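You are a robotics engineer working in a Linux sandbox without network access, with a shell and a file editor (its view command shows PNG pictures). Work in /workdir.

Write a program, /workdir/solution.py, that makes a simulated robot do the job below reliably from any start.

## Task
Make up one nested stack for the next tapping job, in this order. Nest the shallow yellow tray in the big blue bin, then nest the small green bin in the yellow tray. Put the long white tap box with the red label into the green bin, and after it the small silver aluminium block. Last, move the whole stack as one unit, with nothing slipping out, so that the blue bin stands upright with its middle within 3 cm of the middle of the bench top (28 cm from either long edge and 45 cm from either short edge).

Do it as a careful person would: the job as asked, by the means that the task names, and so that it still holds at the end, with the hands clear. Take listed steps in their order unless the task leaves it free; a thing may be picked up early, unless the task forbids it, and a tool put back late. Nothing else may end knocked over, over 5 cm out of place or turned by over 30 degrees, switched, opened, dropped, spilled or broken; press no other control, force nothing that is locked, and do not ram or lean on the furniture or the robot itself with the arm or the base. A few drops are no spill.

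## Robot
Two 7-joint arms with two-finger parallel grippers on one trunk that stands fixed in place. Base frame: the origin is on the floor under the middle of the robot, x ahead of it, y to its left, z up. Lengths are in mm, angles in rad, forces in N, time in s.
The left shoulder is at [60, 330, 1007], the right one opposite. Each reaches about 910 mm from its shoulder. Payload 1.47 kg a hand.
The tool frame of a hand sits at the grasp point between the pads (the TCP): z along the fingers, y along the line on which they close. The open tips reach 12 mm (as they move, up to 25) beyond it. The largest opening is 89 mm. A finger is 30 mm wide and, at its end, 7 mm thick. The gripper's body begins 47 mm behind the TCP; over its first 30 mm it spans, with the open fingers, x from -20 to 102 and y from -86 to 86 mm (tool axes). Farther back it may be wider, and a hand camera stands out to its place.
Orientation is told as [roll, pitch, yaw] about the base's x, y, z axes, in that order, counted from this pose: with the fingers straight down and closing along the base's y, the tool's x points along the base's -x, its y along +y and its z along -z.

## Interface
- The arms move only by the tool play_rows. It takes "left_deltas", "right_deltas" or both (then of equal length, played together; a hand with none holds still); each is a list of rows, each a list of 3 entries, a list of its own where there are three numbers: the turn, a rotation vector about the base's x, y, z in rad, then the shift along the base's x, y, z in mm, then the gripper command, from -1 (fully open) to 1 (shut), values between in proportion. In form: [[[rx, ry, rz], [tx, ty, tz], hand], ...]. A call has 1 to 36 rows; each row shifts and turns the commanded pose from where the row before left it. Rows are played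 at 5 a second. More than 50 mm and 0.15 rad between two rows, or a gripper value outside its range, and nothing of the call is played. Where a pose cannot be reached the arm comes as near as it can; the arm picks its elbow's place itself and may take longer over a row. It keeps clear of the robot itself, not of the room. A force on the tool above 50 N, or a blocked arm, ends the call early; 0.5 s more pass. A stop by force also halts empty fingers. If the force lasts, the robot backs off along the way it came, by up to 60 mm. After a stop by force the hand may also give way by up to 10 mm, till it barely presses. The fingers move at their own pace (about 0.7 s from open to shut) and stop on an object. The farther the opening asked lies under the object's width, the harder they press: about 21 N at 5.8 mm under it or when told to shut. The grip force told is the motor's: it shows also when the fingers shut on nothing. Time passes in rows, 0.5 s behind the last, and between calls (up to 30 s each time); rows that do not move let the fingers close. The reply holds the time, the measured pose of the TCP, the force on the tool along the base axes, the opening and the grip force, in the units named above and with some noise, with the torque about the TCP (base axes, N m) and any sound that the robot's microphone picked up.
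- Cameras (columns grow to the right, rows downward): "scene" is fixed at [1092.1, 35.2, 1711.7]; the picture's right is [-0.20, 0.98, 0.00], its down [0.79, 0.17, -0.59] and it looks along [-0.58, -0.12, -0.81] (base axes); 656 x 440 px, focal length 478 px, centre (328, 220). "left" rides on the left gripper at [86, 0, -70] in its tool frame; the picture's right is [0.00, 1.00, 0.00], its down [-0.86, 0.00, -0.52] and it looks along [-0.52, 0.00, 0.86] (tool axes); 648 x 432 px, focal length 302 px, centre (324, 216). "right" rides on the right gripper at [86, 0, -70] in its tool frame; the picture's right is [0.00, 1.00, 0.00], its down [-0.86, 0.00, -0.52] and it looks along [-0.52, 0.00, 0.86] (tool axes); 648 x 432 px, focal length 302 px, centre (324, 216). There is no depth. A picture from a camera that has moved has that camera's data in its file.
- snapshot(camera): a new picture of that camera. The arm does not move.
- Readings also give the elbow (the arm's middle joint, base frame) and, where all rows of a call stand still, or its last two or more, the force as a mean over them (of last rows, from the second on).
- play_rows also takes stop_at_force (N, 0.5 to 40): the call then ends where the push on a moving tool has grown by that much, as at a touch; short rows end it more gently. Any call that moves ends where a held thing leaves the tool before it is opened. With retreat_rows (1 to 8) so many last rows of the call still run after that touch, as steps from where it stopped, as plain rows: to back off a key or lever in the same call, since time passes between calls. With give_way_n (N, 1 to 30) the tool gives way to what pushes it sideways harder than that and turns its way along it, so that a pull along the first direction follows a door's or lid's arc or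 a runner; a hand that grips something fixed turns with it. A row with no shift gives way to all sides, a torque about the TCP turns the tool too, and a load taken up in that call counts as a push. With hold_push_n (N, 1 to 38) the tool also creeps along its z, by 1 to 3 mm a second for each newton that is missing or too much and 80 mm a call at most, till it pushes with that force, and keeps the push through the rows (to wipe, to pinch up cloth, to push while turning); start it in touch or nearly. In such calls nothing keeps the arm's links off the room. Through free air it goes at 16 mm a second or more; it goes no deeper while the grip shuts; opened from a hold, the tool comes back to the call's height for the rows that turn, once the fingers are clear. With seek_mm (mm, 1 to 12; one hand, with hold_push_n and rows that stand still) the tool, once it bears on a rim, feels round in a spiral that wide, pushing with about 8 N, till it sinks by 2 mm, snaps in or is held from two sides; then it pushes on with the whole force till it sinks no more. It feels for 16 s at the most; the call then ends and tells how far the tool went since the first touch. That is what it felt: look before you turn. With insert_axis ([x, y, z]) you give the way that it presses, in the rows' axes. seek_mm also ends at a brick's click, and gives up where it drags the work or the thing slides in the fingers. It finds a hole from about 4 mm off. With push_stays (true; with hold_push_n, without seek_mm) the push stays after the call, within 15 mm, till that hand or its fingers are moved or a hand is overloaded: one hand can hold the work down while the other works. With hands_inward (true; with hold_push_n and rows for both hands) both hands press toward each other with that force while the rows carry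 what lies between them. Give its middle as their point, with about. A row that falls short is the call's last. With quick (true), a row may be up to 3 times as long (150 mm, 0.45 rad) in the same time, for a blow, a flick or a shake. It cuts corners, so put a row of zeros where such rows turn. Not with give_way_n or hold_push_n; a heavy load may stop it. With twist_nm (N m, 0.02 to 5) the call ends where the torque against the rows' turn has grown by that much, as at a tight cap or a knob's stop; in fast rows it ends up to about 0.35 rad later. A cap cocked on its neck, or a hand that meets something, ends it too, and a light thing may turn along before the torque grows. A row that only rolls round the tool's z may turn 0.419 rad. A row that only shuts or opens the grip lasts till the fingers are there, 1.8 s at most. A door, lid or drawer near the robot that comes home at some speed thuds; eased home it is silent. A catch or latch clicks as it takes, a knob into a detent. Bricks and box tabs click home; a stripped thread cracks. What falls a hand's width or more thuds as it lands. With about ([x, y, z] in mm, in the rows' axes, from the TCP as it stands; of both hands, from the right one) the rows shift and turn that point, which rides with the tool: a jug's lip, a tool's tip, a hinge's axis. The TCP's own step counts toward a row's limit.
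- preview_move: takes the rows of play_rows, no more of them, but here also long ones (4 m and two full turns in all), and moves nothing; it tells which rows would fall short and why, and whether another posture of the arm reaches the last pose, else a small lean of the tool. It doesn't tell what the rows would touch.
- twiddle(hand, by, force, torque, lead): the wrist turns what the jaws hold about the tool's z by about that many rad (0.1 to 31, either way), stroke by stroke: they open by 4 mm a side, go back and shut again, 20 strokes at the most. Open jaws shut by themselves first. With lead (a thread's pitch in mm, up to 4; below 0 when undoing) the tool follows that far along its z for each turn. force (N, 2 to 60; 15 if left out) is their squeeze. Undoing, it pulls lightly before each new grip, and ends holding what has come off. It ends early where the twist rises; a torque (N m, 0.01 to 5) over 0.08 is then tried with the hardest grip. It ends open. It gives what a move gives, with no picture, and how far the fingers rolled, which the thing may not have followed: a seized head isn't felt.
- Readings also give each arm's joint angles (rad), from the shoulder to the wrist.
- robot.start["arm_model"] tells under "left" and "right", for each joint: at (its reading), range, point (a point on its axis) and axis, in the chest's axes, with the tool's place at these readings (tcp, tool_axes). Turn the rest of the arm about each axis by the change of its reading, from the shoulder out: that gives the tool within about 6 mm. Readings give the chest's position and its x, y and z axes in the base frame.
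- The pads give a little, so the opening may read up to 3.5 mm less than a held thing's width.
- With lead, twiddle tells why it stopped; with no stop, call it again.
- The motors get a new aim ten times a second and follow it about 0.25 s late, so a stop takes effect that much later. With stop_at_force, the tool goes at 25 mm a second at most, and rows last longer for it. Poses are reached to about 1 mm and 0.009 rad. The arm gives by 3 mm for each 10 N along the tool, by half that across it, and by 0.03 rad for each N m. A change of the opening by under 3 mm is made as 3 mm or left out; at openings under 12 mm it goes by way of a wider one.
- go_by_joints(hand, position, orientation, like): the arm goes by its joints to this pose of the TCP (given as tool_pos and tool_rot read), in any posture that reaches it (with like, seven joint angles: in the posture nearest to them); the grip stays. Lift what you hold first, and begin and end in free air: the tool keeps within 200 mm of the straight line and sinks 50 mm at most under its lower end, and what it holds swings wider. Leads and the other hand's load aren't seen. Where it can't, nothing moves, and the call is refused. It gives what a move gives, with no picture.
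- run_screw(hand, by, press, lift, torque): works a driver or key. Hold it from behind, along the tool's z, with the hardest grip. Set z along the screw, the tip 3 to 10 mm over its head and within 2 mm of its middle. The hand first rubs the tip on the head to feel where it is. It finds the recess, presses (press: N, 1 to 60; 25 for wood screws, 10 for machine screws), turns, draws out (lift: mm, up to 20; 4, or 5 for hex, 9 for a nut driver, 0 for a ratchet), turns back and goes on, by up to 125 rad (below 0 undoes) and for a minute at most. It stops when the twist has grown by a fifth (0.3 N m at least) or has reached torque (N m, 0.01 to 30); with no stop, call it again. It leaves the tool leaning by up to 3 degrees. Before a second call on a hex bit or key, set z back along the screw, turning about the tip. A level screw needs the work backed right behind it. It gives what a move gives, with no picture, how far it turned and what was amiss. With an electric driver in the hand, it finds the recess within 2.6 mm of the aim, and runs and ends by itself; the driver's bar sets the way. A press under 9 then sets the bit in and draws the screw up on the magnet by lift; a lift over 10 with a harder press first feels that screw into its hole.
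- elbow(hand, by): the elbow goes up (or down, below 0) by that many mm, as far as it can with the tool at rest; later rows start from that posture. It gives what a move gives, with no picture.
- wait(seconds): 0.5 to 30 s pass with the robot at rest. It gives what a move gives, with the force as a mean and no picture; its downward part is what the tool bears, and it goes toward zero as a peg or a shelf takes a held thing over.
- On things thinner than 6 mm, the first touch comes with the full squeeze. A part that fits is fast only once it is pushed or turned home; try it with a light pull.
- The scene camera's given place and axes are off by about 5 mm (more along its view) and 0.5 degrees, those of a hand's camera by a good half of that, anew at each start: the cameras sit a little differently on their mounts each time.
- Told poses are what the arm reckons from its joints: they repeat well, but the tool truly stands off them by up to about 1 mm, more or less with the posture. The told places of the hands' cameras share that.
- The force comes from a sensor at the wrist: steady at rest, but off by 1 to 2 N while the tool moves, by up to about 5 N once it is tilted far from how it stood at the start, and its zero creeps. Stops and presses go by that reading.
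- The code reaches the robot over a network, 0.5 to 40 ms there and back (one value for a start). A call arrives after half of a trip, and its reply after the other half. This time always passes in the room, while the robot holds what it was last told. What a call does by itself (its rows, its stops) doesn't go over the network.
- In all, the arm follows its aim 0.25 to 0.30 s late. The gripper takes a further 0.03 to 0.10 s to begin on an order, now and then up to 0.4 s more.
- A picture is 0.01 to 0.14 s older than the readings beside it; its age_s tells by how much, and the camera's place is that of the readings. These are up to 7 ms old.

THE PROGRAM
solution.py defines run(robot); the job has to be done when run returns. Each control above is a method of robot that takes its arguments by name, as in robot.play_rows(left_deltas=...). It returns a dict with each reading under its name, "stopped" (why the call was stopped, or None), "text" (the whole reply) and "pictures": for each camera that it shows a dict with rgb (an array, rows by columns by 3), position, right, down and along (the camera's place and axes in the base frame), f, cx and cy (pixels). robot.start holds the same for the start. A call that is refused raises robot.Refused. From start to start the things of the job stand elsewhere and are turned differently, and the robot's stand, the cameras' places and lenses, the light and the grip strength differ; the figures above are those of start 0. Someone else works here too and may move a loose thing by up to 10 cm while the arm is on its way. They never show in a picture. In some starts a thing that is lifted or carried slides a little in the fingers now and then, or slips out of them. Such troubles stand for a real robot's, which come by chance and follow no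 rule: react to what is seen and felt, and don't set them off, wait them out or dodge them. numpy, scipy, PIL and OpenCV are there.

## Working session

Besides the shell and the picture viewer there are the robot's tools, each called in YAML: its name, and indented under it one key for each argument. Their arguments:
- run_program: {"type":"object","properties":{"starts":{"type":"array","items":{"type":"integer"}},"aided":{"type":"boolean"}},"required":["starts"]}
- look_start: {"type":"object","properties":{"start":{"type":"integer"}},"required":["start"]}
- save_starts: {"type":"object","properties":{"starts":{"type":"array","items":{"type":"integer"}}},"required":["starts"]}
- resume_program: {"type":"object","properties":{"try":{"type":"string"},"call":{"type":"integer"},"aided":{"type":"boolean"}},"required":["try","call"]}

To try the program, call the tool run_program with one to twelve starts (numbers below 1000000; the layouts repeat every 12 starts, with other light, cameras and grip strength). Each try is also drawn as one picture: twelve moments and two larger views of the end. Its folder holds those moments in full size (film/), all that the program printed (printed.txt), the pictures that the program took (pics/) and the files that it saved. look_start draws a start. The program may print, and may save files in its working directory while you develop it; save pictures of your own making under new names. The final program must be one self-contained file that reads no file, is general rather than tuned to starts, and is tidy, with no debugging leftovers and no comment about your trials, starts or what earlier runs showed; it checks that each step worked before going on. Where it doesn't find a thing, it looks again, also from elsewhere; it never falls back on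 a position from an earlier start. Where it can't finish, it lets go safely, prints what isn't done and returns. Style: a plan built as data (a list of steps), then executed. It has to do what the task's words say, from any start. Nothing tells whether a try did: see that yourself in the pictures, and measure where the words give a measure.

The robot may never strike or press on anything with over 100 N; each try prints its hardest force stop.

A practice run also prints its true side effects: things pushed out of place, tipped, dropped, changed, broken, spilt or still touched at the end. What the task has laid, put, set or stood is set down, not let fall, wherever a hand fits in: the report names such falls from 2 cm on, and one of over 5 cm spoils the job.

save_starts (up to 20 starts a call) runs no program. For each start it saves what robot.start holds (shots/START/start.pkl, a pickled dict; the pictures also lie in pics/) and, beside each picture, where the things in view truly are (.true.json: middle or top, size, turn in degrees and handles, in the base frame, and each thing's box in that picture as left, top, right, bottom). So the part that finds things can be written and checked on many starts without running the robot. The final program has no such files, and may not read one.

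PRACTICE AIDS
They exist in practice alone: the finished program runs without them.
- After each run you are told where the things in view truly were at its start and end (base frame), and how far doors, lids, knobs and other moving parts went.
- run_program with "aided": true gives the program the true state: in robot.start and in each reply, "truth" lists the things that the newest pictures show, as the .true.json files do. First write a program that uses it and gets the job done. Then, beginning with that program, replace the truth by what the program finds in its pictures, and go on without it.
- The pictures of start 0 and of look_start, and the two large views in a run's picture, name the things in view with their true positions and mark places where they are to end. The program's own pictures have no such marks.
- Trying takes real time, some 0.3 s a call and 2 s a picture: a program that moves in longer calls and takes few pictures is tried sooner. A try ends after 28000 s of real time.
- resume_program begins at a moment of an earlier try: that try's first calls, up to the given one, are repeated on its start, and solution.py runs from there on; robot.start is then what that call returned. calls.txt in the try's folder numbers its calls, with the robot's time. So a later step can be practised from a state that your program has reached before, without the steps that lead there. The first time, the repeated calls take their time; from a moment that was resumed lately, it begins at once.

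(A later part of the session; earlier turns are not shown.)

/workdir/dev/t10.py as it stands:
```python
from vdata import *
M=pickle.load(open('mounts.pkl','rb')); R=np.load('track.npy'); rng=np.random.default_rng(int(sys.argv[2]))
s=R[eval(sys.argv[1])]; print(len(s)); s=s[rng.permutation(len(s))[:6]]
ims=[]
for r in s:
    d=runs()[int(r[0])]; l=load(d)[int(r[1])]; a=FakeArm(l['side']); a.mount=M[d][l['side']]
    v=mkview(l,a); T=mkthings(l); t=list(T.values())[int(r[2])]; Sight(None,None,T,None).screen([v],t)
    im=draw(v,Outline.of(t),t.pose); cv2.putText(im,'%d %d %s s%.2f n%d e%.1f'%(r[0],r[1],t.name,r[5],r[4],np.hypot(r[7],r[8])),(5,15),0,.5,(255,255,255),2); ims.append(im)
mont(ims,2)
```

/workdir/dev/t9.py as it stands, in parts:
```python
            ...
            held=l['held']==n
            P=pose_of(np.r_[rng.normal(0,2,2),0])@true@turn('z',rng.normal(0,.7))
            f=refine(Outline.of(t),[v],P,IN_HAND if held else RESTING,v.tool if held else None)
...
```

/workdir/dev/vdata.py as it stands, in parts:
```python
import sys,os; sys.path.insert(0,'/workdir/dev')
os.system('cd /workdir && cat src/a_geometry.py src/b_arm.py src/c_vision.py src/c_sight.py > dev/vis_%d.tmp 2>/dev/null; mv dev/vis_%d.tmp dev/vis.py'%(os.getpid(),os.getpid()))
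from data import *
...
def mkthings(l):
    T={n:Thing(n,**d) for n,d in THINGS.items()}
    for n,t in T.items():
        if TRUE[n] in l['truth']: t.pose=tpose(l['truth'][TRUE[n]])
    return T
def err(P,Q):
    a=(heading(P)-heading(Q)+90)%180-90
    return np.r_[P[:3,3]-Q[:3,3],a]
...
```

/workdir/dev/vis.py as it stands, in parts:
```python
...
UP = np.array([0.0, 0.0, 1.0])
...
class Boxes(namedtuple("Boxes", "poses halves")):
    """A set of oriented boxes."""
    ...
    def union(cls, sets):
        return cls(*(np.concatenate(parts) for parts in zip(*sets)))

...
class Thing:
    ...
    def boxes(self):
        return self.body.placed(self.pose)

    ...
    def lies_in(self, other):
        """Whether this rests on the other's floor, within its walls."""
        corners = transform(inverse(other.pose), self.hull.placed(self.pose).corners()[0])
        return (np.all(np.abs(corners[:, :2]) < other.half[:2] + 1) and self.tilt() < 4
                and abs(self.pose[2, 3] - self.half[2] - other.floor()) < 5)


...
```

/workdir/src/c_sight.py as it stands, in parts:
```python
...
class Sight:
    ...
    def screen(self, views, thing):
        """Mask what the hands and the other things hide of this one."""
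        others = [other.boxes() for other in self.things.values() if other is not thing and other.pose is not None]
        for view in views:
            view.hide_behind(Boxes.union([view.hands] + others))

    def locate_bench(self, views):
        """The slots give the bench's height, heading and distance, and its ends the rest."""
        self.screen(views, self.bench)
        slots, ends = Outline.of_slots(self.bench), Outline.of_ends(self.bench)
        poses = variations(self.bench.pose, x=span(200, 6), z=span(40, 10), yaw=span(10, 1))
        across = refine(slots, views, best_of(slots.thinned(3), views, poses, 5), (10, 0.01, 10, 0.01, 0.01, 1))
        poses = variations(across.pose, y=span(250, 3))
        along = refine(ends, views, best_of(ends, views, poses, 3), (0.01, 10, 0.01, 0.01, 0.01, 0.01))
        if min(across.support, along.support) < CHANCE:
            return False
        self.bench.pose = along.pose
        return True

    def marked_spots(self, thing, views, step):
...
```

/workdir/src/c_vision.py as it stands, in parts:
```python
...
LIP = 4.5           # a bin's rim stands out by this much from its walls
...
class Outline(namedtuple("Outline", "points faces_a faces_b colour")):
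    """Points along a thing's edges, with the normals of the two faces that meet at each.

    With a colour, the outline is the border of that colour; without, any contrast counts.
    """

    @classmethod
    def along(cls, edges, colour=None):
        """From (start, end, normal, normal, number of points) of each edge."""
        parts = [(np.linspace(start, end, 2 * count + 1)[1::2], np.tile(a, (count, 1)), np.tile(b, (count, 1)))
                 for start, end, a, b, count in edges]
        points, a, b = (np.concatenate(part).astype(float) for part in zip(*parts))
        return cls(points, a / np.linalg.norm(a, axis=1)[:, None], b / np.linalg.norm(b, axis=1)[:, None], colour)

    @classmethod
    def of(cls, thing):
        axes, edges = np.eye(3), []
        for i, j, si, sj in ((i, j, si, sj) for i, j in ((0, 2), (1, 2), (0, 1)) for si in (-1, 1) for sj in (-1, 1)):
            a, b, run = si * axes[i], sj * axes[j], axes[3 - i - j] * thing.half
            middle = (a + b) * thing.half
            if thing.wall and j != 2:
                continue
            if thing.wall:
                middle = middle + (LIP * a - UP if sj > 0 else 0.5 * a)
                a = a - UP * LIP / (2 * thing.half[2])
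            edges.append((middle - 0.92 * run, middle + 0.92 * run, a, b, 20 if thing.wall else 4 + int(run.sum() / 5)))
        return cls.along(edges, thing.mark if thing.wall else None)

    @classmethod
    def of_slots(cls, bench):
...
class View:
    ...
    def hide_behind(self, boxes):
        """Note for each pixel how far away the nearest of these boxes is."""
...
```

View /workdir/dev/a.png

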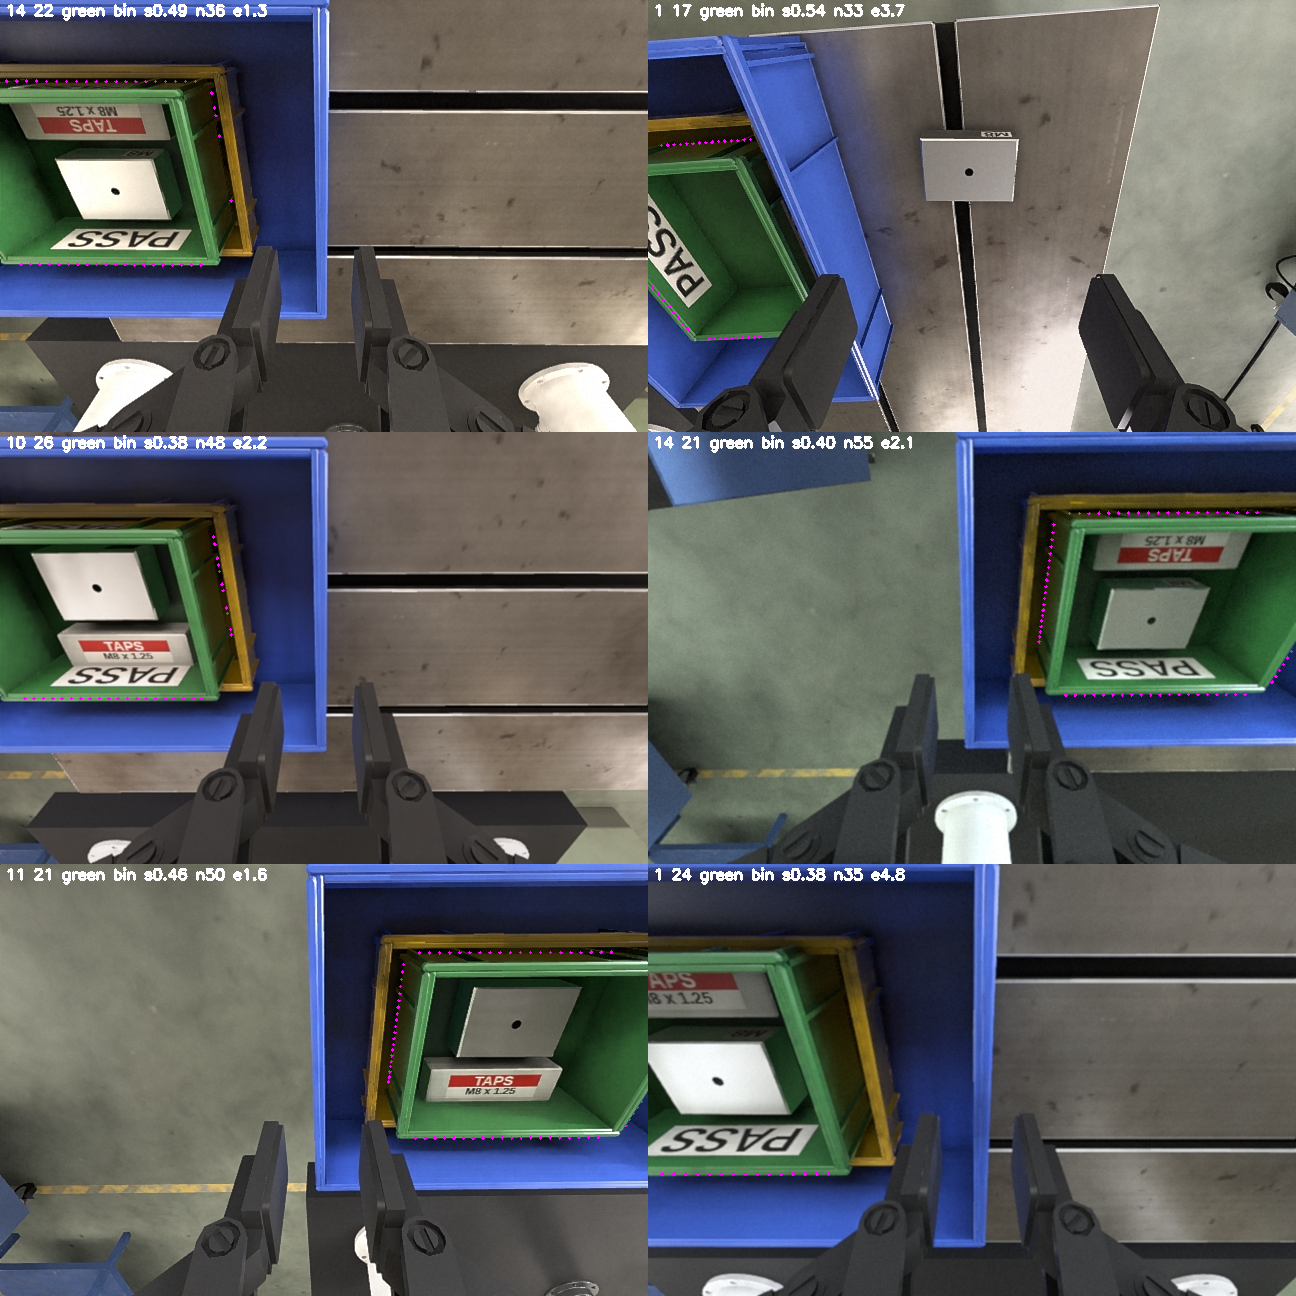

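```bash
cd /workdir && python - <<'E'
s=open('src/c_vision.py').read()
a=s.index('    @classmethod\n    def of(cls'); b=s.index('    @classmethod\n    def of_slots')
s=s[:a]+'''    @classmethod
    def of(cls, thing):
        """All edges of a box; of a bin the rim and, unless it stands in another's shade, the foot."""
        axes, edges = np.eye(3), []
        for (i, j), first, second in itertools.product(((0, 2), (1, 2), (0, 1)), (-1, 1), (-1, 1)):
            a, b, run = first * axes[i], second * axes[j], axes[3 - i - j] * thing.half
            middle, count = (a + b) * thing.half, 4 + int(run.sum() / 5)
            if thing.wall:
                if j != 2 or (second < 0 and thing.holder):
                    continue
                middle, count = middle + (LIP * a - UP if second > 0 else 0.5 * a), 20
                a = a - UP * LIP / (2 * thing.half[2])
            edges.append((middle - 0.92 * run, middle + 0.92 * run, a, b, count))
        return cls.along(edges, thing.mark if thing.wall else None)

'''+s[b:]
open('src/c_vision.py','w').write(s)
s=open('src/c_sight.py').read()
s=s.replace('''        for view in views:
            view.hide_behind(Boxes.union([view.hands] + others))
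''','''        others = [Boxes(boxes.poses, boxes.halves + (3, 3, 0)) for boxes in others]
        for view in views:
            view.hide_behind(Boxes.union([view.hands] + others))
''')
open('src/c_sight.py','w').write(s)
s=open('dev/vdata.py').read()
s=s.replace('''    return T
''','''    for n,t in T.items():
        for o in T.values():
            if o is not t and o.wall and t.pose is not None and o.pose is not None and n!=l['held'] and o.half[0]>t.half[0] and t.lies_in(o): t.holder=o
    return T
''',1)
open('dev/vdata.py','w').write(s)
E
cd dev && sed -i 's/rng.normal(0,2,2)/rng.normal(0,1,2)/' t9.py && python t9.py && python t10.py "(R[:,3]==1)&((R[:,5]<0.62)|(np.hypot(R[:,7],R[:,8])>3))" 0
```

```text
0 blue b 8 66 sup [0.03 0.19 0.56 0.69] spread [8. 8.] xy [2.1 3.6 8.7] z [-0.   0.1  0.3] yaw [0.3 0.9 1.7]
0 blue b 20 225 sup [0.22 0.57 0.78 0.83] spread [2.9 7.1] xy [1.4 3.6 7.1] z [-0.3  0.   0.2] yaw [0.2 0.7 2.5]
0 blue b 40 103 sup [0.51 0.7  0.82 0.87] spread [1.5 2.8] xy [1.3 3.2 7.1] z [-0.5 -0.1  0.5] yaw [0.1 0.4 1.8]
0 yellow 8 107 sup [0.   0.25 0.43 0.62] spread [8. 8.] xy [1.6 2.6 3.7] z [-0.1 -0.   0. ] yaw [0.2 0.7 1.5]
0 yellow 20 41 sup [0.   0.18 0.56 0.82] spread [5. 8.] xy [1.7 2.8 6.9] z [-0.7 -0.   0.2] yaw [0.2 0.6 1.7]
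0 yellow 40 140 sup [0.47 0.79 0.86 0.9 ] spread [1.  1.5] xy [1.2 2.2 7.3] z [-0.9 -0.1  0.8] yaw [0.2 0.5 1.4]
0 green  8 60 sup [0.44 0.57 0.74 0.79] spread [8. 8.] xy [1.8 3.6 5.5] z [-0.1  0.1  0.3] yaw [0.4 0.9 2.5]
0 green  20 116 sup [0.49 0.67 0.81 0.83] spread [4.1 8. ] xy [1.5 3.1 4.3] z [-0.3  0.   0.2] yaw [0.3 0.9 3.4]
0 green  40 167 sup [0.62 0.77 0.88 0.93] spread [1.  1.7] xy [1.  2.4 7.8] z [-0.6 -0.   0.8] yaw [0.3 0.7 1.2]
0 tap bo 8 56 sup [0.06 0.58 0.69 0.75] spread [6. 8.] xy [1.2 3.1 7.3] z [-0.1 -0.   0.1] yaw [0.2 0.6 0.8]
0 tap bo 20 99 sup [0.55 0.75 0.82 0.85] spread [1.6 3.2] xy [1.1 2.7 4.9] z [-0.   0.1  0.3] yaw [0.3 0.6 1.6]
0 tap bo 40 141 sup [0.57 0.72 0.85 0.89] spread [1.4 2. ] xy [0.9 2.5 6.4] z [-0.   0.3  0.5] yaw [0.3 0.7 1.3]
0 alumin 8 8 sup [0.2  0.31 0.5  0.56] spread [5.8 7.1] xy [1.3 2.3 2.9] z [-0.1  0.   0.1] yaw [0.5 0.7 0.7]
0 alumin 20 33 sup [0.33 0.53 0.78 0.83] spread [1.7 3.4] xy [1.1 2.7 4.9] z [-0.1  0.   0.3] yaw [0.3 0.8 1.1]
0 alumin 40 207 sup [0.41 0.77 0.85 0.89] spread [1.4 2. ] xy [1.1 2.5 5.7] z [-0.1  0.2  0.6] yaw [0.3 0.6 1.9]
1 yellow 8 3 sup [0.39 0.42 0.51 0.63] spread [4. 4.] xy [1.1 1.5 1.7] z [0.  1.  1.5] yaw [0.3 0.8 0.9]
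1 yellow 20 15 sup [0.26 0.39 0.69 0.78] spread [3.7 4. ] xy [1.4 1.9 7.8] z [-2.6 -0.3  1.1] yaw [0.3 0.8 1. ]
1 green  8 1 sup [0.71 0.71 0.71 0.71] spread [6. 6.] xy [0.1 0.1 0.1] z [-1.5 -1.5 -1.5] yaw [0.4 0.4 0.4]
1 green  20 17 sup [0.6  0.6  0.65 0.76] spread [3.7 3.8] xy [1.3 1.7 2. ] z [-0.5  0.3  0.9] yaw [0.2 0.6 0.6]
1 tap bo 40 18 sup [0.57 0.68 0.82 0.89] spread [1.6 1.8] xy [0.8 1.4 1.7] z [-0.1  0.6  1.1] yaw [0.1 0.5 1.2]
1 alumin 40 23 sup [0.81 0.82 0.88 0.91] spread [1.  1.4] xy [0.7 1.1 1.8] z [-1.  -0.1  1.3] yaw [0.4 1.  1.5]
9
```

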